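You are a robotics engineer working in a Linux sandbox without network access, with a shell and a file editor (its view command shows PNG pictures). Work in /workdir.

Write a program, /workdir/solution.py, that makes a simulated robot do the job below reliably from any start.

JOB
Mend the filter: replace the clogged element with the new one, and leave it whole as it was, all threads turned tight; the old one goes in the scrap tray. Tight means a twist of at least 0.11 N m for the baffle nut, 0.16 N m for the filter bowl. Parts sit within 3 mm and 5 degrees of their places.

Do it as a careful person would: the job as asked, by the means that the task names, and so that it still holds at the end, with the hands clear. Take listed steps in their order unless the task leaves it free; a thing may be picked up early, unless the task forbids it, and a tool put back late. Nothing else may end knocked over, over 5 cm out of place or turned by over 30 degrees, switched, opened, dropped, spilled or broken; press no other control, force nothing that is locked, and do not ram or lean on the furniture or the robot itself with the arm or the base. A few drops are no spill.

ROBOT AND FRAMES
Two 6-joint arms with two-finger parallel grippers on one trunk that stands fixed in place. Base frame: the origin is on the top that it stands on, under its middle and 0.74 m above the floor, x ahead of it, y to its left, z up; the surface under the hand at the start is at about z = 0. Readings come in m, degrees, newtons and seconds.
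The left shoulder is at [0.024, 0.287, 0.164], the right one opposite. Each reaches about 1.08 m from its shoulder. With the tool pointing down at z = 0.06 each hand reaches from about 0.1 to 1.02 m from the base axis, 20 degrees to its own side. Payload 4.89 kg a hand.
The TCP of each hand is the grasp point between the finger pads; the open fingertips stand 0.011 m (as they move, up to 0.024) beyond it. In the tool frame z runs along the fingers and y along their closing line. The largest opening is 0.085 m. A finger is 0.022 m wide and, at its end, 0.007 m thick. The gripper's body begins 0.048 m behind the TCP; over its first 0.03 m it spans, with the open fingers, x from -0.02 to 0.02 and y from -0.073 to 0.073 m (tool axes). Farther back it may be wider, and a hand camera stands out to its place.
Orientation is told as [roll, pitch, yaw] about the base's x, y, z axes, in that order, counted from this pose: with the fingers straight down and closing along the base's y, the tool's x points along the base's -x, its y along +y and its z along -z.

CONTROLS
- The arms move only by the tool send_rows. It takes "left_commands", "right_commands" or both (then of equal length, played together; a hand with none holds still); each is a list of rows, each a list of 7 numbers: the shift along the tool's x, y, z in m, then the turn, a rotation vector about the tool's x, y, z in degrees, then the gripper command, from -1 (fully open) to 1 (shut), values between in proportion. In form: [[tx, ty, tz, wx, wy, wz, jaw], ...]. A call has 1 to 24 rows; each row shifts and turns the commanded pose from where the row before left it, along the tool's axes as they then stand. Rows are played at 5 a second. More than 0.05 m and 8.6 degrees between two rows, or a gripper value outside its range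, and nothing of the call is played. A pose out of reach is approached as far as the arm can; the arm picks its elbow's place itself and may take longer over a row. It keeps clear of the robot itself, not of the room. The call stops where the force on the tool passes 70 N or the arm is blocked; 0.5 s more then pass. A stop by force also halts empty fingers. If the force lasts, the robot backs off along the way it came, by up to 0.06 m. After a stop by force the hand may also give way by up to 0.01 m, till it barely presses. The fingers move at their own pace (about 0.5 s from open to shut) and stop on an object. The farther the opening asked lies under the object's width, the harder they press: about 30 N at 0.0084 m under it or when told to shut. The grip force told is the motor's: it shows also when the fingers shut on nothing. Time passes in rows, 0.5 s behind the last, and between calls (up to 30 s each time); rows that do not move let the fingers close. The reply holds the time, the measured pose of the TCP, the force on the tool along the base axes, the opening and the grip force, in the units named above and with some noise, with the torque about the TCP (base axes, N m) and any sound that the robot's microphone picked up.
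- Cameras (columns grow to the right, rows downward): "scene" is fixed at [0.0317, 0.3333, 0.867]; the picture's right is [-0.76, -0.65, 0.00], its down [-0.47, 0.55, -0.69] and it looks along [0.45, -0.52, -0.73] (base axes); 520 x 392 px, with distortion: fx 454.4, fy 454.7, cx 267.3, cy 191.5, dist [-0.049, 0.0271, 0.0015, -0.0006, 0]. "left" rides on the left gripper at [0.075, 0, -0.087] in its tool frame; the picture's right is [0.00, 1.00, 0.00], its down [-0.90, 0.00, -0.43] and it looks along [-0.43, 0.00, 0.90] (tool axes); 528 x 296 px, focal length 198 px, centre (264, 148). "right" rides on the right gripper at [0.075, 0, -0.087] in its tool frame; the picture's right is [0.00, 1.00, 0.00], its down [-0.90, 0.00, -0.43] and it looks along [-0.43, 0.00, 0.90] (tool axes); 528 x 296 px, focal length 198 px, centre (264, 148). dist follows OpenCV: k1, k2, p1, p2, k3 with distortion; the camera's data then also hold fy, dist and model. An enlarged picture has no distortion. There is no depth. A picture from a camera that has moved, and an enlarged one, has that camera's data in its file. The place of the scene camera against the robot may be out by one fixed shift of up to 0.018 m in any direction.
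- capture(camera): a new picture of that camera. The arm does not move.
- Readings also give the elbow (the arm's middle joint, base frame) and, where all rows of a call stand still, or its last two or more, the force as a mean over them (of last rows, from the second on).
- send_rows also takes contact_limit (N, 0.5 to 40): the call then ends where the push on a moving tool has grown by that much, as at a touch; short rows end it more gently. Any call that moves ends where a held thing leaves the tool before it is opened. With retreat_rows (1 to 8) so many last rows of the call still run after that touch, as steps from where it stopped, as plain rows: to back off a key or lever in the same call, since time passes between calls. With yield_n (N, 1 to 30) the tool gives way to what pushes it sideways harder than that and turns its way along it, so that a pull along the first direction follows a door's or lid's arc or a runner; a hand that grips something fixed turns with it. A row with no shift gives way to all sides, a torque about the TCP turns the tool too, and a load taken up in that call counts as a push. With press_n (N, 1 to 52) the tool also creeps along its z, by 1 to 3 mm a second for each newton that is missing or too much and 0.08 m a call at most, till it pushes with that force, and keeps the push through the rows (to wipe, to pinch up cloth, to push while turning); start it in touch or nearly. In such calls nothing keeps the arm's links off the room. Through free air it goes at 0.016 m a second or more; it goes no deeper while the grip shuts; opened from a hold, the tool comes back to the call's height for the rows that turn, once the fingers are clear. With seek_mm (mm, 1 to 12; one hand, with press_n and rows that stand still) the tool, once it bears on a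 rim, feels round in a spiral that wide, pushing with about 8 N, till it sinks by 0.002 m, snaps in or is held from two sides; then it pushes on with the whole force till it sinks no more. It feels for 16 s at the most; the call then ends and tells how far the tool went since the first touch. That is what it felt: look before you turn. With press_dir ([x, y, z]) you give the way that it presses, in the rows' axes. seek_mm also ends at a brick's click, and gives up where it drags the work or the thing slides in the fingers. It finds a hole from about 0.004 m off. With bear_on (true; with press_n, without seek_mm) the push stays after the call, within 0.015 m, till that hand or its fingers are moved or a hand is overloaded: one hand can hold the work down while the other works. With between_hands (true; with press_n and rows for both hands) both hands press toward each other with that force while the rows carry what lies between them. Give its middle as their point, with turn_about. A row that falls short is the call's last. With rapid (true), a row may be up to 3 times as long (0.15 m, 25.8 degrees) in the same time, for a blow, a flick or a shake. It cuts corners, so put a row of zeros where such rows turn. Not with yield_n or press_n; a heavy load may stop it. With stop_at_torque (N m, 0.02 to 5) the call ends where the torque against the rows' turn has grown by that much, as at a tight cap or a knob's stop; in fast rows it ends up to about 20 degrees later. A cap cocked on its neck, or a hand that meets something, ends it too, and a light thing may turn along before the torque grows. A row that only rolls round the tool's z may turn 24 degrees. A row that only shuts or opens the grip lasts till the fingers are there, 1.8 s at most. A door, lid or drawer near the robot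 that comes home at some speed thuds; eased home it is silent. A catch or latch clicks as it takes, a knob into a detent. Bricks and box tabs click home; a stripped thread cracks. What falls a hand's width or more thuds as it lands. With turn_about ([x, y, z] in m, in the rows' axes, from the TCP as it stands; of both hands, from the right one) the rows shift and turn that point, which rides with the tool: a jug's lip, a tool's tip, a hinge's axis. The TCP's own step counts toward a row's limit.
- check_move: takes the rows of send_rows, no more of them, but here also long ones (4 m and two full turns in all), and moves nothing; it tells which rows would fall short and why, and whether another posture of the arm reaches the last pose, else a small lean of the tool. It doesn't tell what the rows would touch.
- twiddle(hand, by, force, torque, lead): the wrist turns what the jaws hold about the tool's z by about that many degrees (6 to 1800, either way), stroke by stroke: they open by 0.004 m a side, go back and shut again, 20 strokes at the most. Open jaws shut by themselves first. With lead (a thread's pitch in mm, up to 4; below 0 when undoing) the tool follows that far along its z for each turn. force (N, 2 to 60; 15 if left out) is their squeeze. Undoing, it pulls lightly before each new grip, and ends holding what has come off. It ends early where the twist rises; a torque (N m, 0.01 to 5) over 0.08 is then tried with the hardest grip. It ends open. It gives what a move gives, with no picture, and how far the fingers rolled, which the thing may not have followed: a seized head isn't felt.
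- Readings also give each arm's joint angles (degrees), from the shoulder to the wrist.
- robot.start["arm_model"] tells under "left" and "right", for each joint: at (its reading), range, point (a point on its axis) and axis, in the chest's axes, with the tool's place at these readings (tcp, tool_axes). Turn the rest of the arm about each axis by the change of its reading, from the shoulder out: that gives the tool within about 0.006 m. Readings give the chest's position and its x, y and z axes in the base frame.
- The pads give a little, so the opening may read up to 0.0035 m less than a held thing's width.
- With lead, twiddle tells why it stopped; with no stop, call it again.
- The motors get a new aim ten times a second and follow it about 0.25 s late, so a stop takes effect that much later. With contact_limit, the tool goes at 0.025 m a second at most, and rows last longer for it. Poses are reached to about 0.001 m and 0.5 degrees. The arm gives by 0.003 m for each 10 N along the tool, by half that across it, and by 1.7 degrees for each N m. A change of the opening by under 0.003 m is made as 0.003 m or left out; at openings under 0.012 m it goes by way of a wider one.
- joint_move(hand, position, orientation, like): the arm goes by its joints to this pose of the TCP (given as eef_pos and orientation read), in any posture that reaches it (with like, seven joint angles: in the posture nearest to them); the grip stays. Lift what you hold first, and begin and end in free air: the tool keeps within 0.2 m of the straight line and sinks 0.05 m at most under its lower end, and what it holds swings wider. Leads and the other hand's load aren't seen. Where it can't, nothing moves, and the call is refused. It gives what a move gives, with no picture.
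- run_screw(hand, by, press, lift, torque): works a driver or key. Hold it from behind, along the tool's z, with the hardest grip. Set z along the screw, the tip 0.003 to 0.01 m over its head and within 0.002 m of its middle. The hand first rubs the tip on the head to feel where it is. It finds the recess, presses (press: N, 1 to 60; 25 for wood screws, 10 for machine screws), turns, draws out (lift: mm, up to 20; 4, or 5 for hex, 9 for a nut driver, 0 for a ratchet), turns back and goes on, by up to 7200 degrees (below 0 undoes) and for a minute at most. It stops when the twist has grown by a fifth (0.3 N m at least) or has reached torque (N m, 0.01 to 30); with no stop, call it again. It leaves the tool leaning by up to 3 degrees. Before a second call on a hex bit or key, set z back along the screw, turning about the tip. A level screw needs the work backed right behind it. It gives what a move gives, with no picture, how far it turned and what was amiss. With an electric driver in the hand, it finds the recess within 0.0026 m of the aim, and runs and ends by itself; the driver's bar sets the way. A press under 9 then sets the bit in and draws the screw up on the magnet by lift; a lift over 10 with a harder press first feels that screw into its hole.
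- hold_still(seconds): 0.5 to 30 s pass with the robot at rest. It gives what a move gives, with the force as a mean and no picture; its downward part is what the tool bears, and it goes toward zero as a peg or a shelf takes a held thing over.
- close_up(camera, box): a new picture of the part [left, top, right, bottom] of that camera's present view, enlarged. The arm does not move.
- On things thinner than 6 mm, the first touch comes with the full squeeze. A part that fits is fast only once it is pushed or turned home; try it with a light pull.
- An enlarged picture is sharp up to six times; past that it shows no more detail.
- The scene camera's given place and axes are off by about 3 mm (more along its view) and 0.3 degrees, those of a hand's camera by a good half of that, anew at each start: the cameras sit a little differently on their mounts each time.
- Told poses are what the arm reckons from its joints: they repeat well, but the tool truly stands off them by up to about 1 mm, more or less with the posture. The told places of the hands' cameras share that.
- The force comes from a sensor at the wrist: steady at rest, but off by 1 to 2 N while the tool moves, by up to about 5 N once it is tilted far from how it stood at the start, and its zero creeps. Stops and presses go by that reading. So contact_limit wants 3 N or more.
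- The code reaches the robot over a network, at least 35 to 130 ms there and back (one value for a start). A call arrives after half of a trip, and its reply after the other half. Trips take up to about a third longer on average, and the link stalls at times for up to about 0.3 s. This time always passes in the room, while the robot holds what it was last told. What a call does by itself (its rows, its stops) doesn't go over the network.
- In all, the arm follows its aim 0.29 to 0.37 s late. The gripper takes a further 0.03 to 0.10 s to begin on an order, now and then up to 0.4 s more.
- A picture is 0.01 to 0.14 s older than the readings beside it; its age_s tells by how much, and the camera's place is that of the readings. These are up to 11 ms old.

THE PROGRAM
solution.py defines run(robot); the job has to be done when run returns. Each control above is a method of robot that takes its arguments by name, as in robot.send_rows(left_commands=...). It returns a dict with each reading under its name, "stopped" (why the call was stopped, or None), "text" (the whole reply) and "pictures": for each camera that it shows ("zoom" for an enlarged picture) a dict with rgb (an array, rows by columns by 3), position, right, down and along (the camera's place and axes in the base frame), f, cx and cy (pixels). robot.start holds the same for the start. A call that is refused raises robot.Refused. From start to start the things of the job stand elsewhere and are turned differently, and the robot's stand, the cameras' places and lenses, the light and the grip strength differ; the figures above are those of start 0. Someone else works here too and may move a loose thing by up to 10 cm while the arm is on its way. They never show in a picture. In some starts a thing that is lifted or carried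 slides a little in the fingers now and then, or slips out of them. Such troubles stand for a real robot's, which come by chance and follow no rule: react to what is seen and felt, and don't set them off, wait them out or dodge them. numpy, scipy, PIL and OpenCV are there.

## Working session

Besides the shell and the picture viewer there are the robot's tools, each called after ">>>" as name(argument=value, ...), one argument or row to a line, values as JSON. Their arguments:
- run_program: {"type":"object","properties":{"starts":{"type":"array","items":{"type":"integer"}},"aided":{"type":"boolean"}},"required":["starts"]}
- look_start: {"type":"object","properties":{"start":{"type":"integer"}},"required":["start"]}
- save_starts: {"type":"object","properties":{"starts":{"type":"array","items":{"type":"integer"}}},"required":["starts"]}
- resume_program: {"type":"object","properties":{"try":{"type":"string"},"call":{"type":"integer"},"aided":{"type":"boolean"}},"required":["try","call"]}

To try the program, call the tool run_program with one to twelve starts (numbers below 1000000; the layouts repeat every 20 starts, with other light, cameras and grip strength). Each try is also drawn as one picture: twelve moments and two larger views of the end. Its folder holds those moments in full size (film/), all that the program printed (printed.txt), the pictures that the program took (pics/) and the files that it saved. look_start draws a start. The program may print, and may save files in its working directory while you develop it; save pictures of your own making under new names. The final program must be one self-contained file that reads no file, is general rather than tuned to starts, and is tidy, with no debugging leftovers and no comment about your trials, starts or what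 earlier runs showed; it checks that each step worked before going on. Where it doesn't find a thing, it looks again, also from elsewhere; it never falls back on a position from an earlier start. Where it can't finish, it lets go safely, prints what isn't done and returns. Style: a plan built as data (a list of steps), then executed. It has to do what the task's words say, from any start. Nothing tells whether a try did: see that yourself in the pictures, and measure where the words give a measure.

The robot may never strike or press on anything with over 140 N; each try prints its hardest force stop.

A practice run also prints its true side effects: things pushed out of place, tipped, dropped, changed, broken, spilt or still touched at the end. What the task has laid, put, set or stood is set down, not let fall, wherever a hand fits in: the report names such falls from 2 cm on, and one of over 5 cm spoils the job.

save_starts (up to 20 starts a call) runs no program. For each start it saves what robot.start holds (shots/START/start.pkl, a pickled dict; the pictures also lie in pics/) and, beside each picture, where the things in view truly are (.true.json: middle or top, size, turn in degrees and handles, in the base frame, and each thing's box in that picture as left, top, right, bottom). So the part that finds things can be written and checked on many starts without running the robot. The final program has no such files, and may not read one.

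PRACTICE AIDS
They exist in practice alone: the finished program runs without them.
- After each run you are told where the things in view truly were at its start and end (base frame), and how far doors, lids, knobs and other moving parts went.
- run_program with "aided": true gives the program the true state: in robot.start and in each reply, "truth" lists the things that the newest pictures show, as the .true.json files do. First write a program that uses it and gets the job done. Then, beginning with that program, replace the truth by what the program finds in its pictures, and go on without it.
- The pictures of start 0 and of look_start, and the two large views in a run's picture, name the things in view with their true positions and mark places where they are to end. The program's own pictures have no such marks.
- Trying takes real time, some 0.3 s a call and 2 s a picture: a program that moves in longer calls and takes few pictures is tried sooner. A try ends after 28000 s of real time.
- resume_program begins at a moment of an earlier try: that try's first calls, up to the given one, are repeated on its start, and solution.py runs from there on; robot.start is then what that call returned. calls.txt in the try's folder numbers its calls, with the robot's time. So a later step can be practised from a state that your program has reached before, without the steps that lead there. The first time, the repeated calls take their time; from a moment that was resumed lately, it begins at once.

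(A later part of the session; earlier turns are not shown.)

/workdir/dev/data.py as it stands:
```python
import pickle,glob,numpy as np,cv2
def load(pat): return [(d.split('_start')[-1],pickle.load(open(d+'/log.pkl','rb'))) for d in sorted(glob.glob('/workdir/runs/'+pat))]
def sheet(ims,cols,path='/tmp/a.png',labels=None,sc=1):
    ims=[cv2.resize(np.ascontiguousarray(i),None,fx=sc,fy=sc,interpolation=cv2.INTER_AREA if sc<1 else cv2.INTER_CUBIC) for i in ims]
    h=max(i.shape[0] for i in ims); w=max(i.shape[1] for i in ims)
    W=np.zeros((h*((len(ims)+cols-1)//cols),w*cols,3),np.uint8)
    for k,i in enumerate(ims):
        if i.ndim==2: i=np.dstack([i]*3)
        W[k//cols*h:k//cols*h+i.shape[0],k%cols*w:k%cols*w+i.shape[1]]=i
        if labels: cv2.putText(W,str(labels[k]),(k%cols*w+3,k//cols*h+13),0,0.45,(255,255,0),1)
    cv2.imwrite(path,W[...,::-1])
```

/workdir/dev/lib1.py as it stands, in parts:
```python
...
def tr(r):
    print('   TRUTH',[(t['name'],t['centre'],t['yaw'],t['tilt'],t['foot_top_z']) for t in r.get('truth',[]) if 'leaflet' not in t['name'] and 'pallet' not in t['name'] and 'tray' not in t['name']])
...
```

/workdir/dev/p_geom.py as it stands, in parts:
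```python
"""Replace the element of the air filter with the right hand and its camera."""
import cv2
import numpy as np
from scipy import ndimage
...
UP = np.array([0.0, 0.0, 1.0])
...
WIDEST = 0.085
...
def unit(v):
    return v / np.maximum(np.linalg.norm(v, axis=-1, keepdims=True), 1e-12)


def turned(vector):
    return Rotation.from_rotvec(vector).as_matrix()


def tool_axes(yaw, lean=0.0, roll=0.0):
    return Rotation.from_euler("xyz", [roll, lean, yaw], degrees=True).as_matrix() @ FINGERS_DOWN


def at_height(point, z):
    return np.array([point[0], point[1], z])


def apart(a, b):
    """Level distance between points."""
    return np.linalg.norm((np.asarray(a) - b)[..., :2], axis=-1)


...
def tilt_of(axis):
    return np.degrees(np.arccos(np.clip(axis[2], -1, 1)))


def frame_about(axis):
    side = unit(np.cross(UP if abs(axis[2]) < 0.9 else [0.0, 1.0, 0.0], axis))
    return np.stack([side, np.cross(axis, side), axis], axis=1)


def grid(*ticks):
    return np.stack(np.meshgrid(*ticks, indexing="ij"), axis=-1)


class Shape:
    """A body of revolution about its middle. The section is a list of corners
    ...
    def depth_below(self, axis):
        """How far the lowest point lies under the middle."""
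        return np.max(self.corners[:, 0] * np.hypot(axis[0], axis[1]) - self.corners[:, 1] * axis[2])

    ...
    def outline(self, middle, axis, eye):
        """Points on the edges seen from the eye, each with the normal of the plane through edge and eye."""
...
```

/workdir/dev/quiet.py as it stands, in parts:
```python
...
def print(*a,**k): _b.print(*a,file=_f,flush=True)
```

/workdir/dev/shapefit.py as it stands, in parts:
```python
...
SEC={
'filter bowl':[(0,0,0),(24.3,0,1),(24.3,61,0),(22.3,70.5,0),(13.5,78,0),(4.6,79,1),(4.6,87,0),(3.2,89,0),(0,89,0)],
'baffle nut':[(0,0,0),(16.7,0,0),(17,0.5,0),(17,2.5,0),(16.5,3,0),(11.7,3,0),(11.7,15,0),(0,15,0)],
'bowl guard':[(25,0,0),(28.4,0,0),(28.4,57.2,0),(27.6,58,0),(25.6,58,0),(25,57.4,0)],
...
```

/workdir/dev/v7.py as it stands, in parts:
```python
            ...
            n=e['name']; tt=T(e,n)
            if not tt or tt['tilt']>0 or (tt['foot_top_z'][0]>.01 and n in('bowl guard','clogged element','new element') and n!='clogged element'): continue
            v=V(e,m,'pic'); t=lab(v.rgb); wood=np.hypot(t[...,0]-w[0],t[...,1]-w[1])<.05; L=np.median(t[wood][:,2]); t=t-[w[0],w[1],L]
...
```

View /tmp/a.png

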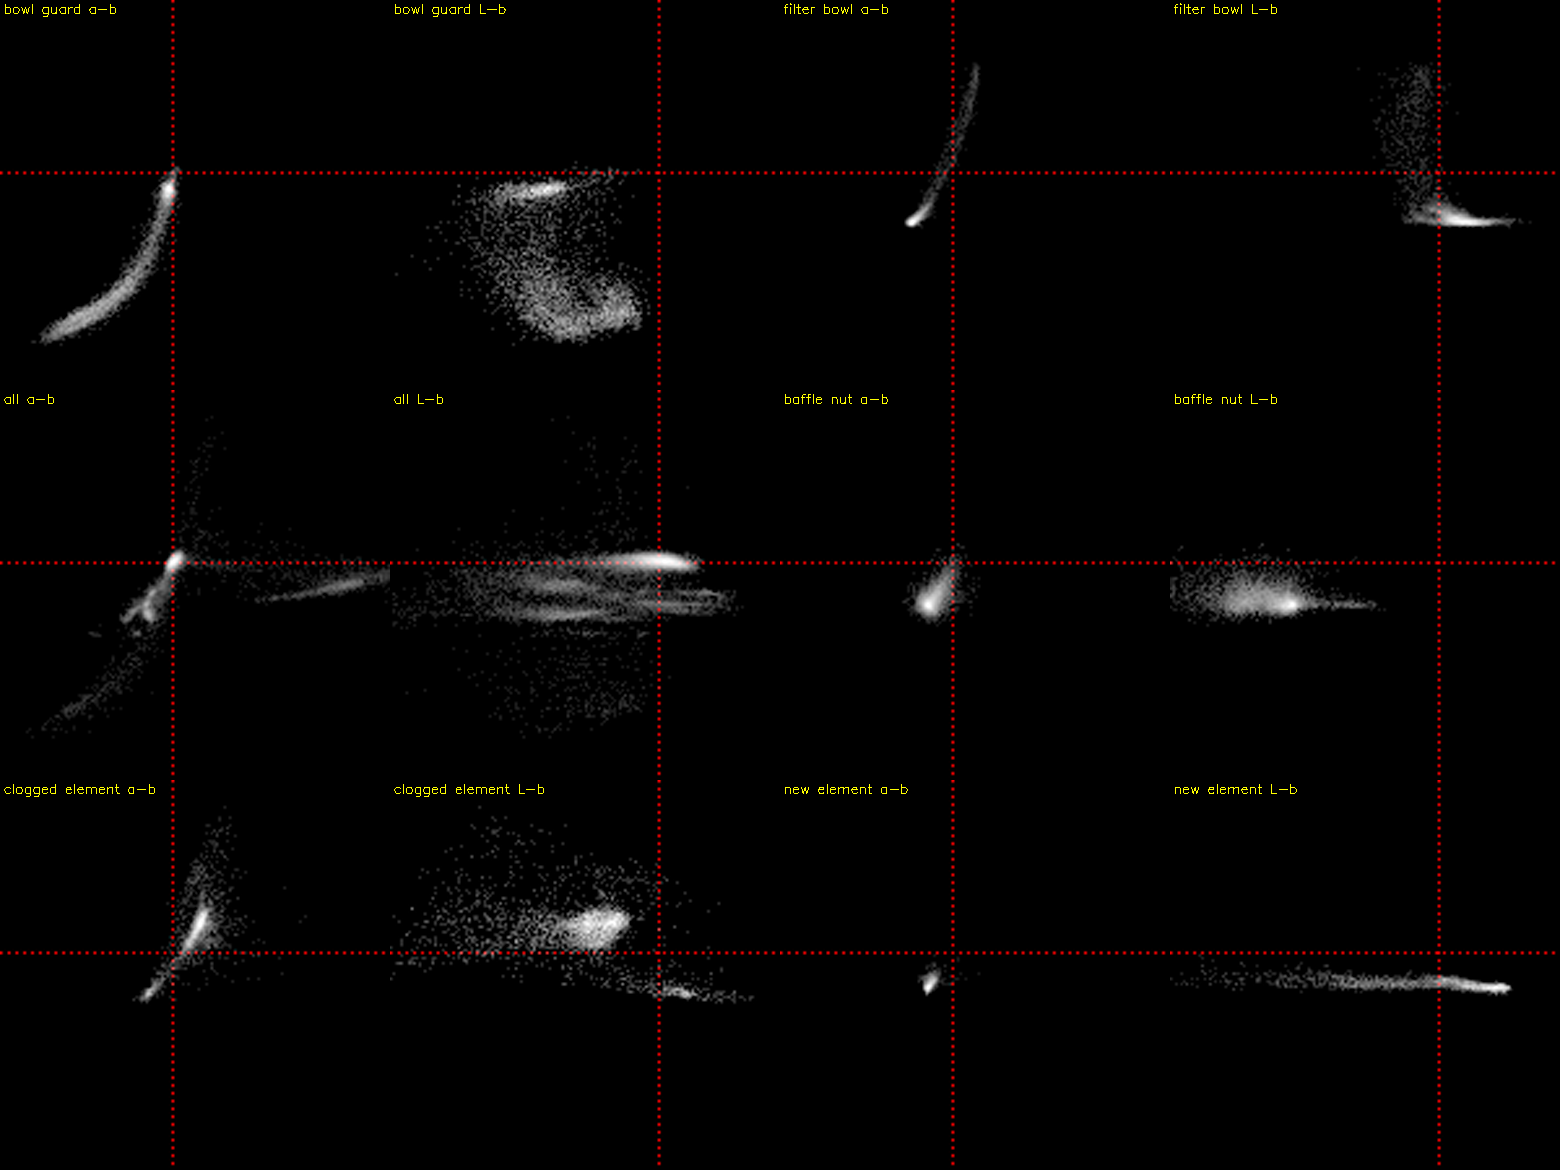

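```bash
cd /workdir/dev; cat > p_parts.py <<'E'

# ---------------------------------------------------------------- the parts

@dataclass(eq=False)
class Part:
    """What a part is like (metres, degrees), and where it was last seen."""

    name: str
    shape: Shape
    colour: tuple               # ranges of redness, blueness and lightness against the bare table
    seat: float                 # height of its underside when it sits in the filter
    width: float = 0.0          # across the fingers
    hold: float = 0.0           # height over its underside at which the pads take it
    rests: tuple = (0, 90)      # tilts at which it stays put on the table
    reversible: bool = False
    pitch: float = 0.0
    turns: int = 0
    torque: float = 0.0
    middle: np.ndarray = None
    axis: np.ndarray = field(default_factory=UP.copy)
    screwed_on: bool = False

    @property
    def dark(self):
        return self.colour[2][1] < -0.5

    @property
    def bottom(self):
        return self.middle[2] - self.shape.depth_below(self.axis)

    @property
    def upright(self):
        return tilt_of(self.axis) < 5

    def surface(self):
        """Points all over it, in the base frame."""
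        angles = np.linspace(0, 2 * np.pi, 24, endpoint=False)
        r, z = self.shape.rings[::2, :2, None].transpose(1, 0, 2)
        points = np.stack([r * np.cos(angles), r * np.sin(angles), z + 0 * angles], axis=-1)
        return points.reshape(-1, 3) @ frame_about(self.axis).T + self.middle


BLUE = ((-0.80, -0.08), (0.33, 1.00), (-1.8, 0.4))
GREY = ((-0.26, -0.14), (0.16, 0.30), (-0.5, 0.9))
BLACK = ((-0.19, -0.01), (0.05, 0.29), (-3.0, -0.75))
BROWN = ((0.05, 0.27), (-0.32, -0.04), (-1.3, 0.1))
WHITE = ((-0.15, -0.06), (0.08, 0.20), (-0.5, 1.0))
RED = ((0.40, 1.60), (-0.20, 0.40), (-2.0, 0.3))
BARE = ((-0.05, 0.05), (-0.05, 0.06), (-0.9, 0.6))

DOME = [(24.55, 62, 0), (22.1, 72, 0), (13.6, 78.5, 0), (4.5, 80, 1), (4.4, 87.2, 0), (3.2, 89, 0), (0, 89, 0)]
GUARD_WALL = [(27.8, 0, 0), (28.5, 0.7, 0), (28.5, 57, 0), (27.6, 58, 0), (25.7, 58, 0), (25.4, 57.3, 0)]
FILTER = Shape([(0, 0, 0), *GUARD_WALL, (24.55, 56, 0), *DOME])
GUARD = Shape([(25.4, 0.7, 0), (25.7, 0, 0), *GUARD_WALL])
BOWL = Shape([(0, 0, 0), (24.55, 0, 1), *DOME])
NUT = Shape([(0, 0, 0), (16.7, 0, 0), (16.9, 0.3, 0), (16.9, 2.2, 0), (16.5, 3, 0), (11.7, 3, 0), (11.5, 15, 0),
             (0, 15, 0)])
ELEMENT = Shape([(8.05, 1.3, 0), (8.9, 0, 1), (14.2, 0, 0), (15.03, 0.8, 0), (15.03, 34.8, 0), (14.1, 36, 0),
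                 (8.9, 36, 1), (8.05, 34.7, 0)])
HEAD_TOP, HEAD_REACH, STUD_TOP = 0.036, 0.065, 0.091
TRAY_FLOOR, TRAY_RIM = 0.004, 0.03


def make_parts():
    parts = [
        Part("guard", GUARD, BLUE, 0.036, width=0.057, hold=0.035, reversible=True),
        Part("bowl", BOWL, GREY, 0.036, width=0.048, hold=0.041, pitch=0.002, turns=3, torque=0.3),
        Part("nut", NUT, BLACK, 0.081, width=0.024, hold=0.0155, rests=(0, 112, 180),
             pitch=0.00125, turns=6, torque=0.2),
        Part("old element", ELEMENT, BROWN, 0.045, width=0.03, hold=0.027, reversible=True),
        Part("new element", ELEMENT, WHITE, 0.045, width=0.03, hold=0.027, reversible=True),
    ]
    return {part.name: part for part in parts}

E
cat > p_view.py <<'E'

# ---------------------------------------------------------------- pictures

def sample(image, pixels):
    """Values of an image at (column, row) places of any array shape."""
    flat = pixels.reshape(-1, 2).astype(np.float32)
    padded = np.resize(flat, (-(-len(flat) // 1000), 1000, 2)) - 0.5
    values = cv2.remap(image, padded, None, cv2.INTER_LINEAR, borderMode=cv2.BORDER_REPLICATE)
    return values.reshape(-1, *image.shape[2:])[:len(flat)].reshape(pixels.shape[:-1] + image.shape[2:])


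def contrast(change):
    """Size of a relative change of red, green and blue, with hue counting double."""
    red, green, blue = np.moveaxis(change, -1, 0)
    return np.sqrt(green ** 2 + 4 * (red - green) ** 2 + 4 * (blue - green) ** 2)


def fingertip(opening):
    """How far the fingers reach beyond the TCP."""
    return 0.024 - 0.013 * (opening / WIDEST) ** 3


class Camera:
    """Where the hand camera sits in the tool frame, and the hue that the bare table has in it."""

    def __init__(self, place, axes):
        self.told_place, self.told_axes = place, axes
        self.table_hue = None
        self.correct(np.zeros(6))

    def correct(self, error):
        self.error = error.copy()
        self.place = self.told_place + self.told_axes @ error[:3]
        self.axes = self.told_axes @ turned(error[3:])


class View:
    """A picture of the hand camera, with the pose of the hand that took it."""

    def __init__(self, picture, camera, tcp, tool, opening):
        self.camera, self.tcp, self.tool, self.opening = camera, tcp, tool, opening
        self.focal, self.centre = picture["f"], np.array([picture["cx"], picture["cy"]], float)
        self.rgb = cv2.GaussianBlur(np.asarray(picture["rgb"], np.float32), (0, 0), 0.7)
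        self.size = np.array(self.rgb.shape[1::-1])
        red, green, blue = np.moveaxis(np.log(cv2.GaussianBlur(self.rgb, (0, 0), 0.7) + 8), 2, 0)
        self.tones = np.dstack([red - green, blue - green, green])

    @property
    def eye(self):
        return self.tcp + self.tool @ self.camera.place

    @property
    def axes(self):
        return self.tool @ self.camera.axes

    def project(self, points):
        local = (points - self.eye) @ self.axes
        return self.centre + self.focal * local[..., :2] / np.maximum(local[..., 2:], 1e-3)

    def within(self, pixels):
        return ((pixels > 3) & (pixels < self.size - 3)).all(axis=-1)

    def shows(self, points, behind_too=False):
        """Which points are in the picture and not covered by the hand (or backed by it)."""
        clear = self.within(self.project(points))
        eye, ray = self.camera.place, (points - self.eye) @ self.tool
        for x in (0.012, 0.0, -0.012):
            share = (x - eye[0]) / np.minimum(ray[..., 0], -1e-6)
            beside = np.abs(eye[1] + share * ray[..., 1]) - self.opening / 2
            z = eye[2] + share * ray[..., 2]
            tip = fingertip(self.opening) + 0.002 - 0.8 * np.maximum(beside - 0.012, 0)
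            clear &= ~(((share < 1) | behind_too) & ((z < -0.04) | ((beside > -0.0005) & (z < tip))))
        return clear

    def mask(self, colour):
        """1 where the picture has this colour, taken against the bare table."""
        hue = self.tones[..., :2] - self.camera.table_hue
        table = np.linalg.norm(hue, axis=2) < 0.05
        light = self.tones[..., 2] - np.median(self.tones[..., 2][table] if table.sum() > 500 else self.tones[..., 2])
        low, high = np.array(colour).T
        tones = np.dstack([hue, light])
        glare = (self.rgb.max(axis=2) > 245) & (high[2] > 0.8)
        return (((tones > low) & (tones < high)).all(axis=2) | glare).astype(np.float32)

    def edges_across(self, points, normals, offsets):
        """Strength of the edge at these offsets (m) along the normals."""
        depth = (points - self.eye) @ self.axes[:, 2:]
        flat = (normals @ self.axes)[:, :2]
        length = np.linalg.norm(flat, axis=1, keepdims=True)
        way = (flat / length)[:, None]
        pixels = self.project(points)[:, None] + way * (self.focal / depth / length * offsets)[..., None]
        along = way[..., ::-1] * [1, -1]
        ahead, behind = (sample(self.rgb, pixels + side * way + along) + sample(self.rgb, pixels + side * way - along)
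                         for side in (1, -1))
        return contrast((ahead - behind) / (ahead.mean(axis=1, keepdims=True) + 30))

    def edge_points(self, part, middle, axis):
        points, normals = part.shape.outline(middle, axis, self.eye)
        keep = self.shows(points, behind_too=part.dark)
        return points[keep], normals[keep]


def fit(part, middle, axis, views, loose, reach=0.002, camera=None):
    """Pull a part's outline onto the edges in the views. `loose` tells how far the pose may be out
    (x, y, z in m, two tilts in radians); a camera, if given, has its place on the hand corrected too.
    Gives the middle, the axis, and the share of the outline that lies on an edge."""
    spread = np.array([*loose, *([0.002] * 3 + [0.003] * 3 if camera else [])]) + 1e-9
    moved = np.concatenate([np.zeros(5), camera.error if camera else []])
    for window in reach * np.array([1, 1, 0.7, 0.5, 0.35, 0.25, 0, 0]):
        rows, gaps, weights = [], [], []
        for view in views:
            points, normals = view.edge_points(part, middle, axis)
            if len(points) < 20:
                continue
            width = max(window, 0.0005, 1.5 * np.linalg.norm(middle - view.eye) / view.focal)
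            offsets = np.linspace(-1.5 * width, 1.5 * width, 31)
            strength = view.edges_across(points, normals, offsets)
            before, peak, after = strength[:, :-2], strength[:, 1:-1], strength[:, 2:]
            merit = np.sqrt(peak) * np.exp(-0.5 * (offsets[1:-1] / width) ** 2) * ((peak >= before) & (peak > after))
            best = (np.arange(len(points)), merit.argmax(axis=1))
            nudge = (after - before)[best] / np.maximum((4 * peak - 2 * before - 2 * after)[best], 1e-6)
            gap = offsets[1:-1][best[1]] + nudge.clip(-0.5, 0.5) * (offsets[1] - offsets[0])
            clarity = (merit[best] > 0) * np.clip(peak[best] / 0.08 - 0.5, 0, 1)
            columns = [normals, np.cross(points - middle, normals) @ frame_about(axis)[:, :2]]
            if camera:
                columns += [-normals @ view.axes, -np.cross(points - view.eye, normals) @ view.axes]
            rows.append(np.hstack(columns) * spread / 0.001)
            gaps.append(gap / 0.001)
            weights.append(clarity / (1 + (gap / (0.6 * width)) ** 2) ** 2)
        if not rows:
            return middle, axis, 0.0
        rows, gaps, weights = np.vstack(rows), np.concatenate(gaps), np.concatenate(weights)
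        step = spread * np.linalg.solve((rows.T * weights) @ rows + np.eye(len(spread)),
                                        (rows.T * weights) @ gaps - moved / spread)
        moved += step
        middle, axis = middle + step[:3], turned(frame_about(axis)[:, :2] @ step[3:5]) @ axis
        if camera:
            camera.correct(moved[5:])
    return middle, axis, weights.mean()


def match(part, views, poses, shifts, loose, tries=1):
    """Try the poses (middle, axis) at all shifts, and fit the likeliest few.
    Gives the best middle and axis, and how well its edges and colour agree with the views (0 to 1)."""
    slopes, masks = [], []
    for view in views:
        blur = max(0.001 * view.focal / np.linalg.norm(poses[0][0] - view.eye), 0.7)
        tones = cv2.GaussianBlur(np.log(view.rgb + 15), (0, 0), blur)
        slopes.append([3 * blur * np.gradient(tones, axis=k) for k in (1, 0)])
        masks.append(cv2.GaussianBlur(view.mask(part.colour), (0, 0), blur))

    def coloured(view, mask, points, normals):
        return sample(mask, view.project(points - 0.0018 * normals))

    ranking = []
    for middle, axis in poses:
        edges, colours = [], []
        for view, (by_column, by_row), mask in zip(views, slopes, masks):
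            points, normals = (values[::2] for values in view.edge_points(part, middle, axis))
            if len(points) >= 10:
                way, pixels = unit((normals @ view.axes)[:, :2]), view.project(points + shifts[:, None])
                slope = sample(by_column, pixels) * way[:, :1] + sample(by_row, pixels) * way[:, 1:]
                edges.append(np.tanh(contrast(slope) / 0.25))
                colours.append(coloured(view, mask, points + shifts[:, None], normals))
        if edges:
            scores = np.hstack(edges).mean(axis=1) * (0.3 + np.hstack(colours).mean(axis=1))
            ranking.append((scores.max(), middle + shifts[scores.argmax()], axis))
    results = [(*poses[0], 0.0)]
    for _, middle, axis in sorted(ranking, key=lambda entry: -entry[0])[:tries]:
        middle, axis, support = fit(part, middle, axis, views, loose)
        if support > 0:
            outlines = [(view, mask, *view.edge_points(part, middle, axis)) for view, mask in zip(views, masks)]
            colour = np.concatenate([coloured(*outline) for outline in outlines if len(outline[2])]).mean()
            results.append((middle, axis, support * min(1.0, 0.1 + 1.8 * colour)))
    return max(results, key=lambda result: result[2])

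E
cat > p_table.py <<'E'

# ---------------------------------------------------------------- the table

class Table:
    """The table top as cells, each with the most that can stand on it by what has been seen past it."""

    CELL = 0.005
    CORNER = np.array([0.0, -0.6])
    UNSEEN = 0.28

    def __init__(self):
        self.cells = grid(np.arange(125) * self.CELL, np.arange(241) * self.CELL, [0.0])[:, :, 0]
        self.cells[..., :2] += self.CORNER
        self.heights = np.full(self.cells.shape[:2], self.UNSEEN)

    def index(self, points):
        steps = np.round((points[..., :2] - self.CORNER) / self.CELL).astype(int)
        return tuple(np.moveaxis(steps.clip(0, np.array(self.heights.shape) - 1), -1, 0))

    def learn(self, view):
        bare, red = (cv2.erode(view.mask(colour), np.ones((3, 3), np.uint8)) for colour in (BARE, RED))
        for z in np.arange(0, self.UNSEEN, 0.01):
            unknown = self.heights > z
            pixels = view.project(self.cells[unknown] + z * UP)
            free = view.within(pixels) & (sample(bare if z < TRAY_RIM else bare + red, pixels) > 0.9)
            self.heights[unknown] = np.where(free, z, self.heights[unknown])

    def share(self, views, colour, z):
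        """For each cell, the share of the views that show this colour at height z."""
        points = self.cells + z * UP
        seen = [view.shows(points) for view in views]
        hits = [sample(view.mask(colour), view.project(points)) * shown for view, shown in zip(views, seen)]
        return sum(hits) / np.maximum(sum(seen), min(len(views), 2))

    def likely_places(self, part, views, levels, near=None):
        """Middles of blobs of the part's colour and size beside bare table, the likeliest first."""
        size = part.shape.radius / self.CELL
        scores = []
        for z in levels:
            share = self.share(views, part.colour, z) ** 2
            blob = ndimage.gaussian_filter(share, 0.6 * size) - ndimage.gaussian_filter(share, 1.6 * size)
            scores.append(blob * np.where(self.heights < z, 1.0, 0.6))
        best = np.max(scores, axis=0) * (ndimage.distance_transform_edt(self.heights > 0) * self.CELL < 0.07)
        peaks = (best == ndimage.maximum_filter(best, int(3 * size))) & (best > 0.02)
        places = self.cells[peaks] + np.array(levels)[np.argmax(scores, axis=0)[peaks], None] * UP
        merit = best[peaks] / (1 if near is None else 1 + apart(places, near) / 0.3)
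        return places[np.argsort(-merit)]

    def find_tray(self, views):
        """The corners of the tray's rim, or None."""
        red = ndimage.binary_fill_holes(self.share(views, RED, TRAY_RIM - 0.004) > 0.55)
        labels, count = ndimage.label(red)
        for label in 1 + np.argsort(-ndimage.sum(red, labels, range(1, count + 1))):
            box = cv2.minAreaRect(self.cells[labels == label][:, :2].astype(np.float32))
            if 0.08 < min(box[1]) < 0.12 and 0.11 < max(box[1]) < 0.15:
                return cv2.boxPoints(box)
        return None

E
python3 - <<'E'
s=open('/workdir/dev/p_geom.py').read()
s=s.replace('import cv2\n','from dataclasses import dataclass, field\n\nimport cv2\n',1)
open('/workdir/dev/p_geom.py','w').write(s)
E
cat > dv.py <<'E'
import pickle,glob,sys,time
for _f in ('p_geom.py','p_parts.py','p_view.py','p_table.py'): exec(open('/workdir/dev/'+_f).read())
np.set_printoptions(legacy="1.25", suppress=True, linewidth=200, precision=4)
from data import sheet
def logs(pat):
    for d in sorted(glob.glob('/workdir/runs/'+pat)): yield d.split('_start')[-1],pickle.load(open(d+'/log.pkl','rb'))
def M0():
    c,n=np.cos(np.radians(25.5)),np.sin(np.radians(25.5))
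    return Camera(np.array([0.075,0,-0.087]),np.array([[0,1,0],[-c,0,-n],[-n,0,c]]).T)
def V(e,cam,key='zoom'):
    return View(e[key] if key in e else e['pic'],cam,e['p'],tool_axes(e['a'][2],e['a'][1],e['a'][0]),e['opening'])
def hue(cam,views):
    pts=grid(np.arange(0.12,0.35,0.005),np.arange(-0.25,0.25,0.005),[0.0]).reshape(-1,3)
    cam.table_hue=np.median(np.vstack([sample(v.tones,v.project(pts[v.shows(pts)])) for v in views]),axis=0)[:2]
def T(e,n):
    for t in e['truth']:
        if t['name']==n and 'centre' in t: return t
def over(view,items,sc=2):
    im=cv2.resize(view.rgb.astype(np.uint8),None,fx=sc,fy=sc,interpolation=cv2.INTER_CUBIC)
    for part,m,a in items:
        P,M=view.edge_points(part,m,a)
        for u,v in view.project(P): cv2.circle(im,(int(round(u*sc-.5)),int(round(v*sc-.5))),1,(0,255,0),-1)
    return im
NM={'filter bowl':'bowl','baffle nut':'nut','new element':'new element','clogged element':'old element','bowl guard':'guard'}
PT=make_parts(); FL=Part('filter',FILTER,BLUE,0.036)
E
cat > v8.py <<'E'
from dv import *
ims=[];lb=[]
for s,log in logs('01[23]_start*'):
    cam=M0(); vs=[V(e,cam) for e in log[:5]]; hue(cam,vs); tb=Table(); t=time.time()
    for v in vs: tb.learn(v)
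    t1=time.time()-t
    K={t['name']:np.array(t['centre']) for e in log[:6] for t in e['truth'] if 'centre' in t}
    g=tb.likely_places(PT['guard'],vs,[0.065]); e=tb.likely_places(PT['new element'],vs,[0.025]); tr=tb.find_tray(vs)
    d=apart(e,K['new element']); 
    cv=[V(e_,cam) for e_ in log[5:9]]
    m,a,q=match(FL,cv,[(at_height(g[0],0.0805),UP)],grid(np.arange(-.012,.013,.002),np.arange(-.012,.013,.002),[0]).reshape(-1,3),[.003,.003,0,0,0])
    m,a,q2=fit(FL,m,a,cv,[.003,.003,0,0,0],reach=.003,camera=cam)
    print(s,'guard',round(apart(g[0],K['bowl guard'])*1000),len(g),'elem rank',d.argmin(),round(d.min()*1000),len(e),'tray',None if tr is None else (tr.mean(0)-K['scrap tray'][:2])*1000,'axis',((m-K['bowl guard'])[:2]*1000).round(2),round(q,2),round(q2,2),(cam.error*1000).round(1),round(t1,1),round(time.time()-t,1))
    for v in cv: tb.learn(v)
    if int(s)%2: ims.append(cv2.applyColorMap((tb.heights[::-1,::-1]/0.28*255).astype(np.uint8),cv2.COLORMAP_TURBO)[...,::-1]); lb.append(s)
sheet(ims,3,labels=lb,sc=2.6)
E
python3 v8.py
```

```text
Traceback (most recent call last):
  File "/workdir/dev/v8.py", line 5, in <module>
    for v in vs: tb.learn(v)
                 ~~~~~~~~^^^
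  File "<string>", line 25, in learn
  File "<string>", line 8, in sample
cv2.error: OpenCV(4.12.0) /io/opencv/modules/imgproc/src/imgwarp.cpp:1703: error: (-215:Assertion failed) !_map1.empty() in function 'remap'
```

View /tmp/a.png

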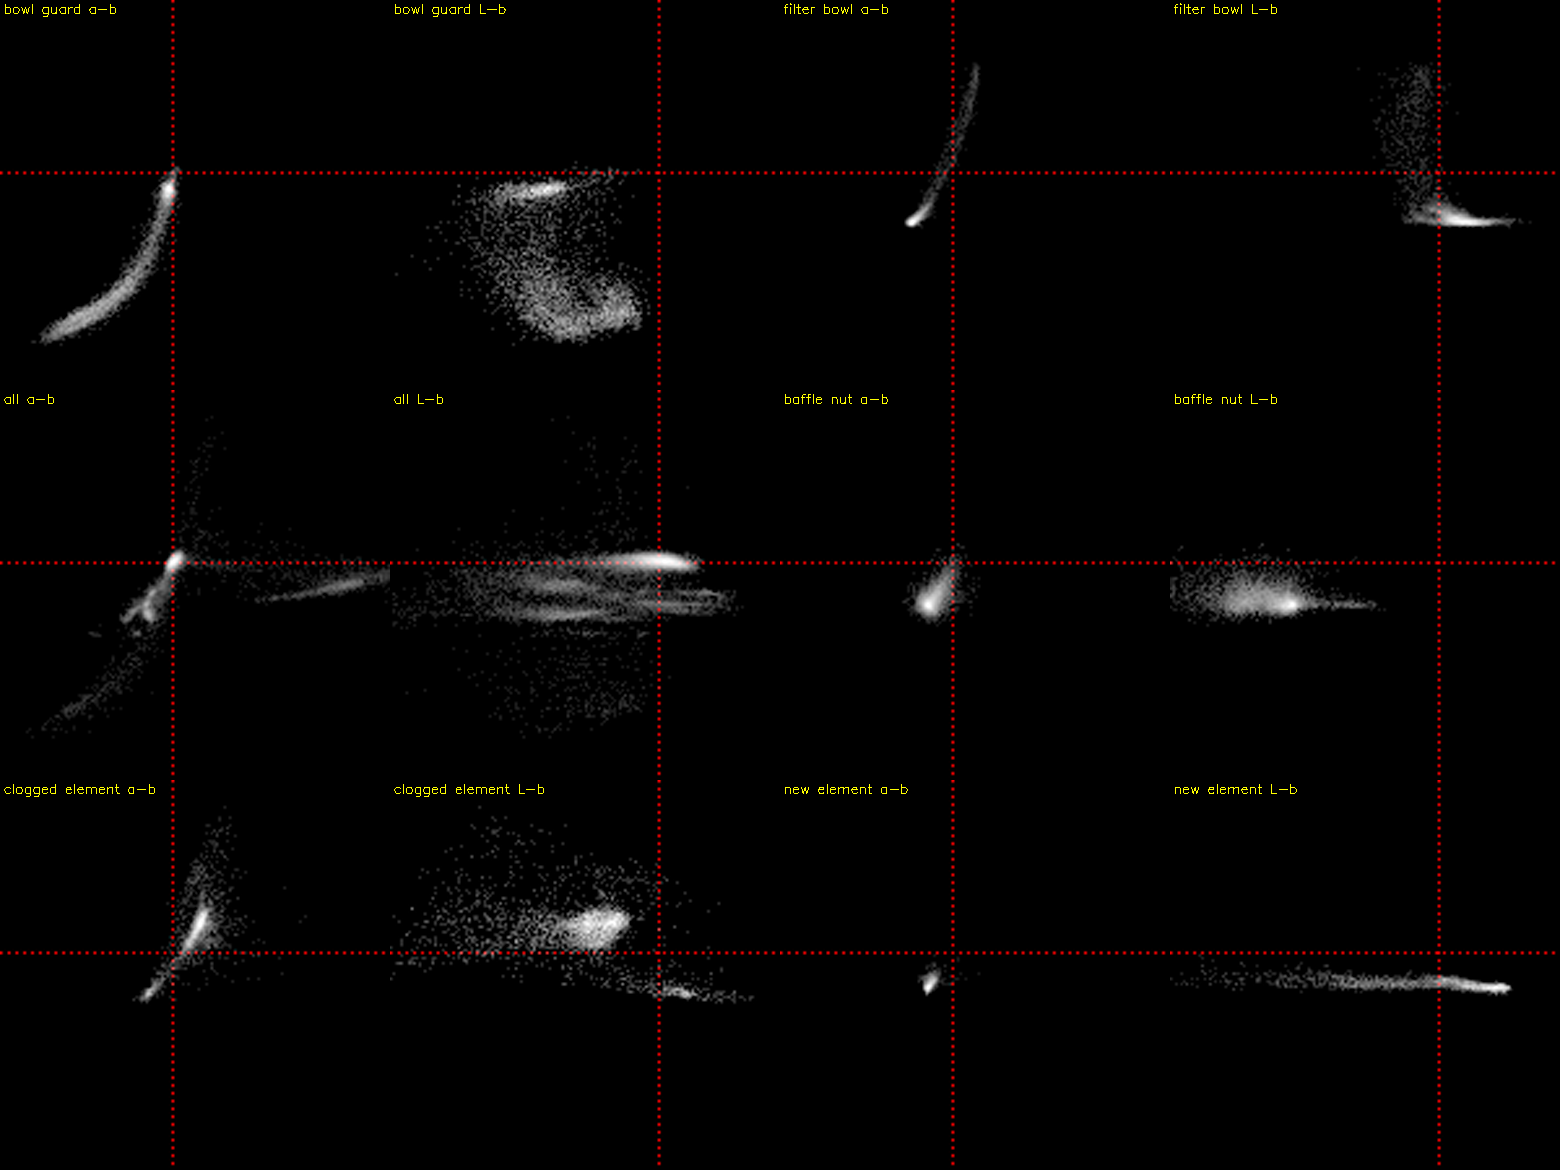

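```bash
cd /workdir/dev && ls -la && cat p_geom.py p_parts.py
```

```text
total 184
drwxr-xr-x 2 agent agent 4096 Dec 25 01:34 .
drwxr-xr-x 7 agent agent 4096 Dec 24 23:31 ..
-rw-r--r-- 1 agent agent  765 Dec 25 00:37 data.py
-rw-r--r-- 1 agent agent 1456 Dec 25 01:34 dv.py
-rw-r--r-- 1 agent agent 1097 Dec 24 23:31 e1.py
-rw-r--r-- 1 agent agent 2952 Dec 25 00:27 e10.py
-rw-r--r-- 1 agent agent 6411 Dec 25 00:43 e11.py
-rw-r--r-- 1 agent agent 1077 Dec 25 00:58 e12.py
-rw-r--r-- 1 agent agent 6445 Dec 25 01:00 e13.py
-rw-r--r-- 1 agent agent  716 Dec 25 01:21 e14.py
-rw-r--r-- 1 agent agent  532 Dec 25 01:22 e15.py
-rw-r--r-- 1 agent agent 1702 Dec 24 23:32 e2.py
-rw-r--r-- 1 agent agent 1335 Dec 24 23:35 e3.py
-rw-r--r-- 1 agent agent 1309 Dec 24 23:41 e4.py
-rw-r--r-- 1 agent agent 1755 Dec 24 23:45 e5.py
-rw-r--r-- 1 agent agent 1349 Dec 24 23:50 e6.py
-rw-r--r-- 1 agent agent  614 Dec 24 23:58 e7.py
-rw-r--r-- 1 agent agent  738 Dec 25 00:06 e8.py
-rw-r--r-- 1 agent agent 1323 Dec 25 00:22 e9.py
-rw-r--r-- 1 agent agent 2994 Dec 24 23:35 lib0.py
-rw-r--r-- 1 agent agent 4045 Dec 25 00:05 lib1.py
-rw-r--r-- 1 agent agent  570 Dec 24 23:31 mont.py
-rw-r--r-- 1 agent agent 1657 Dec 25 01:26 mounts.pkl
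-rw-r--r-- 1 agent agent 4712 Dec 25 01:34 p_geom.py
-rw-r--r-- 1 agent agent 3191 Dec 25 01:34 p_parts.py
-rw-r--r-- 1 agent agent 3002 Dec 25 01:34 p_table.py
-rw-r--r-- 1 agent agent 9231 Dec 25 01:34 p_view.py
-rw-r--r-- 1 agent agent   98 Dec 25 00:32 quiet.py
-rw-r--r-- 1 agent agent 4408 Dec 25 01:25 shapefit.py
-rw-r--r-- 1 agent agent 1486 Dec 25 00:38 t1.py
-rw-r--r-- 1 agent agent  545 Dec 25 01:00 v1.py
-rw-r--r-- 1 agent agent  656 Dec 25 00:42 v2.py
-rw-r--r-- 1 agent agent  800 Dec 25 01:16 v3.py
-rw-r--r-- 1 agent agent  573 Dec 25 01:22 v4.py
-rw-r--r-- 1 agent agent 1061 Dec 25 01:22 v5.py
-rw-r--r-- 1 agent agent  247 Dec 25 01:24 v6.py
-rw-r--r-- 1 agent agent 1598 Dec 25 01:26 v7.py
-rw-r--r-- 1 agent agent 1218 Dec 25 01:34 v8.py
-rw-r--r-- 1 agent agent 4298 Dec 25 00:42 vis.py
"""Replace the element of the air filter with the right hand and its camera."""
from dataclasses import dataclass, field

import cv2
import numpy as np
from scipy import ndimage
from scipy.spatial.transform import Rotation

UP = np.array([0.0, 0.0, 1.0])
FINGERS_DOWN = np.diag([-1.0, 1.0, -1.0])
WIDEST = 0.085


class Trouble(Exception):
    """A step that cannot be finished."""


# ---------------------------------------------------------------- geometry

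def unit(v):
    return v / np.maximum(np.linalg.norm(v, axis=-1, keepdims=True), 1e-12)


def turned(vector):
    return Rotation.from_rotvec(vector).as_matrix()


def tool_axes(yaw, lean=0.0, roll=0.0):
    return Rotation.from_euler("xyz", [roll, lean, yaw], degrees=True).as_matrix() @ FINGERS_DOWN


def at_height(point, z):
    return np.array([point[0], point[1], z])


def apart(a, b):
    """Level distance between points."""
    return np.linalg.norm((np.asarray(a) - b)[..., :2], axis=-1)


def direction(tilt, heading):
    tilt, heading = np.radians([tilt, heading])
    return np.array([np.sin(tilt) * np.cos(heading), np.sin(tilt) * np.sin(heading), np.cos(tilt)])


def tilt_of(axis):
    return np.degrees(np.arccos(np.clip(axis[2], -1, 1)))


def frame_about(axis):
    side = unit(np.cross(UP if abs(axis[2]) < 0.9 else [0.0, 1.0, 0.0], axis))
    return np.stack([side, np.cross(axis, side), axis], axis=1)


def grid(*ticks):
    return np.stack(np.meshgrid(*ticks, indexing="ij"), axis=-1)


class Shape:
    """A body of revolution about its middle. The section is a list of corners
    (radius in mm, height in mm, shows as a line), outward along the bottom first."""

    CELLS = 4000

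    def __init__(self, section):
        section = np.array(section, float)
        corners = section[:, :2] / 1000
        self.radius, self.height = corners.max(axis=0)
        self.solid = np.zeros((int(self.height * self.CELLS) + 4, int(self.radius * self.CELLS) + 4), np.uint8)
        cv2.fillPoly(self.solid, [np.round(corners * self.CELLS + [0, 1]).astype(np.int32)], 1)
        self.solid = cv2.erode(self.solid, np.ones((3, 3), np.uint8))
        self.corners = corners - [0, self.height / 2]
        rings = []
        for a, b, sharp in zip(self.corners, np.roll(self.corners, -1, axis=0), np.roll(section[:, 2], -1)):
            if a[0] > 0 or b[0] > 0:
                normal = unit(np.array([b[1] - a[1], a[0] - b[0]]))
                shares = np.linspace(0, 1, int(np.linalg.norm(b - a) / 0.002) + 2)
                rings += [[*(a + t * (b - a)), *normal, sharp * (t == 1)] for t in shares]
        self.rings = np.array(rings)

    def depth_below(self, axis):
        """How far the lowest point lies under the middle."""
        return np.max(self.corners[:, 0] * np.hypot(axis[0], axis[1]) - self.corners[:, 1] * axis[2])

    def hidden(self, points, eye):
        path = points[:, None] + unit(eye - points)[:, None] * np.arange(0.001, 0.08, 0.001)[:, None]
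        rows = np.round((path[..., 2] + self.height / 2) * self.CELLS + 1).astype(int)
        columns = np.round(np.hypot(path[..., 0], path[..., 1]) * self.CELLS).astype(int)
        last_row, last_column = np.array(self.solid.shape) - 1
        return self.solid[rows.clip(0, last_row), columns.clip(0, last_column)].any(axis=1)

    def outline(self, middle, axis, eye):
        """Points on the edges seen from the eye, each with the normal of the plane through edge and eye."""
        frame = frame_about(axis)
        eye = (eye - middle) @ frame
        r, z, out, up, sharp = self.rings.T
        angles = np.linspace(0, 2 * np.pi, 60, endpoint=False)
        spokes = np.stack([np.cos(angles), np.sin(angles), 0 * angles], axis=1)
        facing = out[:, None] * (spokes @ eye - r[:, None]) + (up * (eye[2] - z))[:, None] > 0
        following = np.roll(facing, -1, axis=0)
        i, j = np.nonzero((r[:, None] > 0) & ((facing != following) | (facing & (sharp[:, None] > 0))))
        points = spokes[j] * r[i, None] + UP * z[i, None]
        normals = unit(np.cross(np.cross(UP, spokes[j]), eye - points))
        grazing = (r - up * (eye[2] - z) / np.maximum(out, 1e-6)) / max(np.hypot(eye[0], eye[1]), 1e-6)
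        k = np.nonzero((np.abs(grazing) < 1) & (out > 0.1))[0]
        for side in (-1, 1):
            angles = np.arctan2(eye[1], eye[0]) + side * np.arccos(grazing[k])
            spokes = np.stack([np.cos(angles), np.sin(angles), 0 * angles], axis=1)
            points = np.vstack([points, spokes * r[k, None] + UP * z[k, None]])
            normals = np.vstack([normals, spokes * out[k, None] + UP * up[k, None]])
        seen = ~self.hidden(points, eye)
        return points[seen] @ frame.T + middle, normals[seen] @ frame.T


# ---------------------------------------------------------------- the parts

@dataclass(eq=False)
class Part:
    """What a part is like (metres, degrees), and where it was last seen."""

    name: str
    shape: Shape
    colour: tuple               # ranges of redness, blueness and lightness against the bare table
    seat: float                 # height of its underside when it sits in the filter
    width: float = 0.0          # across the fingers
    hold: float = 0.0           # height over its underside at which the pads take it
    rests: tuple = (0, 90)      # tilts at which it stays put on the table
    reversible: bool = False
    pitch: float = 0.0
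    turns: int = 0
    torque: float = 0.0
    middle: np.ndarray = None
    axis: np.ndarray = field(default_factory=UP.copy)
    screwed_on: bool = False

    @property
    def dark(self):
        return self.colour[2][1] < -0.5

    @property
    def bottom(self):
        return self.middle[2] - self.shape.depth_below(self.axis)

    @property
    def upright(self):
        return tilt_of(self.axis) < 5

    def surface(self):
        """Points all over it, in the base frame."""
        angles = np.linspace(0, 2 * np.pi, 24, endpoint=False)
        r, z = self.shape.rings[::2, :2, None].transpose(1, 0, 2)
        points = np.stack([r * np.cos(angles), r * np.sin(angles), z + 0 * angles], axis=-1)
        return points.reshape(-1, 3) @ frame_about(self.axis).T + self.middle


BLUE = ((-0.80, -0.08), (0.33, 1.00), (-1.8, 0.4))
GREY = ((-0.26, -0.14), (0.16, 0.30), (-0.5, 0.9))
BLACK = ((-0.19, -0.01), (0.05, 0.29), (-3.0, -0.75))
BROWN = ((0.05, 0.27), (-0.32, -0.04), (-1.3, 0.1))
WHITE = ((-0.15, -0.06), (0.08, 0.20), (-0.5, 1.0))
RED = ((0.40, 1.60), (-0.20, 0.40), (-2.0, 0.3))
BARE = ((-0.05, 0.05), (-0.05, 0.06), (-0.9, 0.6))

DOME = [(24.55, 62, 0), (22.1, 72, 0), (13.6, 78.5, 0), (4.5, 80, 1), (4.4, 87.2, 0), (3.2, 89, 0), (0, 89, 0)]
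GUARD_WALL = [(27.8, 0, 0), (28.5, 0.7, 0), (28.5, 57, 0), (27.6, 58, 0), (25.7, 58, 0), (25.4, 57.3, 0)]
FILTER = Shape([(0, 0, 0), *GUARD_WALL, (24.55, 56, 0), *DOME])
GUARD = Shape([(25.4, 0.7, 0), (25.7, 0, 0), *GUARD_WALL])
BOWL = Shape([(0, 0, 0), (24.55, 0, 1), *DOME])
NUT = Shape([(0, 0, 0), (16.7, 0, 0), (16.9, 0.3, 0), (16.9, 2.2, 0), (16.5, 3, 0), (11.7, 3, 0), (11.5, 15, 0),
             (0, 15, 0)])
ELEMENT = Shape([(8.05, 1.3, 0), (8.9, 0, 1), (14.2, 0, 0), (15.03, 0.8, 0), (15.03, 34.8, 0), (14.1, 36, 0),
                 (8.9, 36, 1), (8.05, 34.7, 0)])
HEAD_TOP, HEAD_REACH, STUD_TOP = 0.036, 0.065, 0.091
TRAY_FLOOR, TRAY_RIM = 0.004, 0.03


def make_parts():
    parts = [
        Part("guard", GUARD, BLUE, 0.036, width=0.057, hold=0.035, reversible=True),
        Part("bowl", BOWL, GREY, 0.036, width=0.048, hold=0.041, pitch=0.002, turns=3, torque=0.3),
        Part("nut", NUT, BLACK, 0.081, width=0.024, hold=0.0155, rests=(0, 112, 180),
             pitch=0.00125, turns=6, torque=0.2),
        Part("old element", ELEMENT, BROWN, 0.045, width=0.03, hold=0.027, reversible=True),
        Part("new element", ELEMENT, WHITE, 0.045, width=0.03, hold=0.027, reversible=True),
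    ]
    return {part.name: part for part in parts}
```

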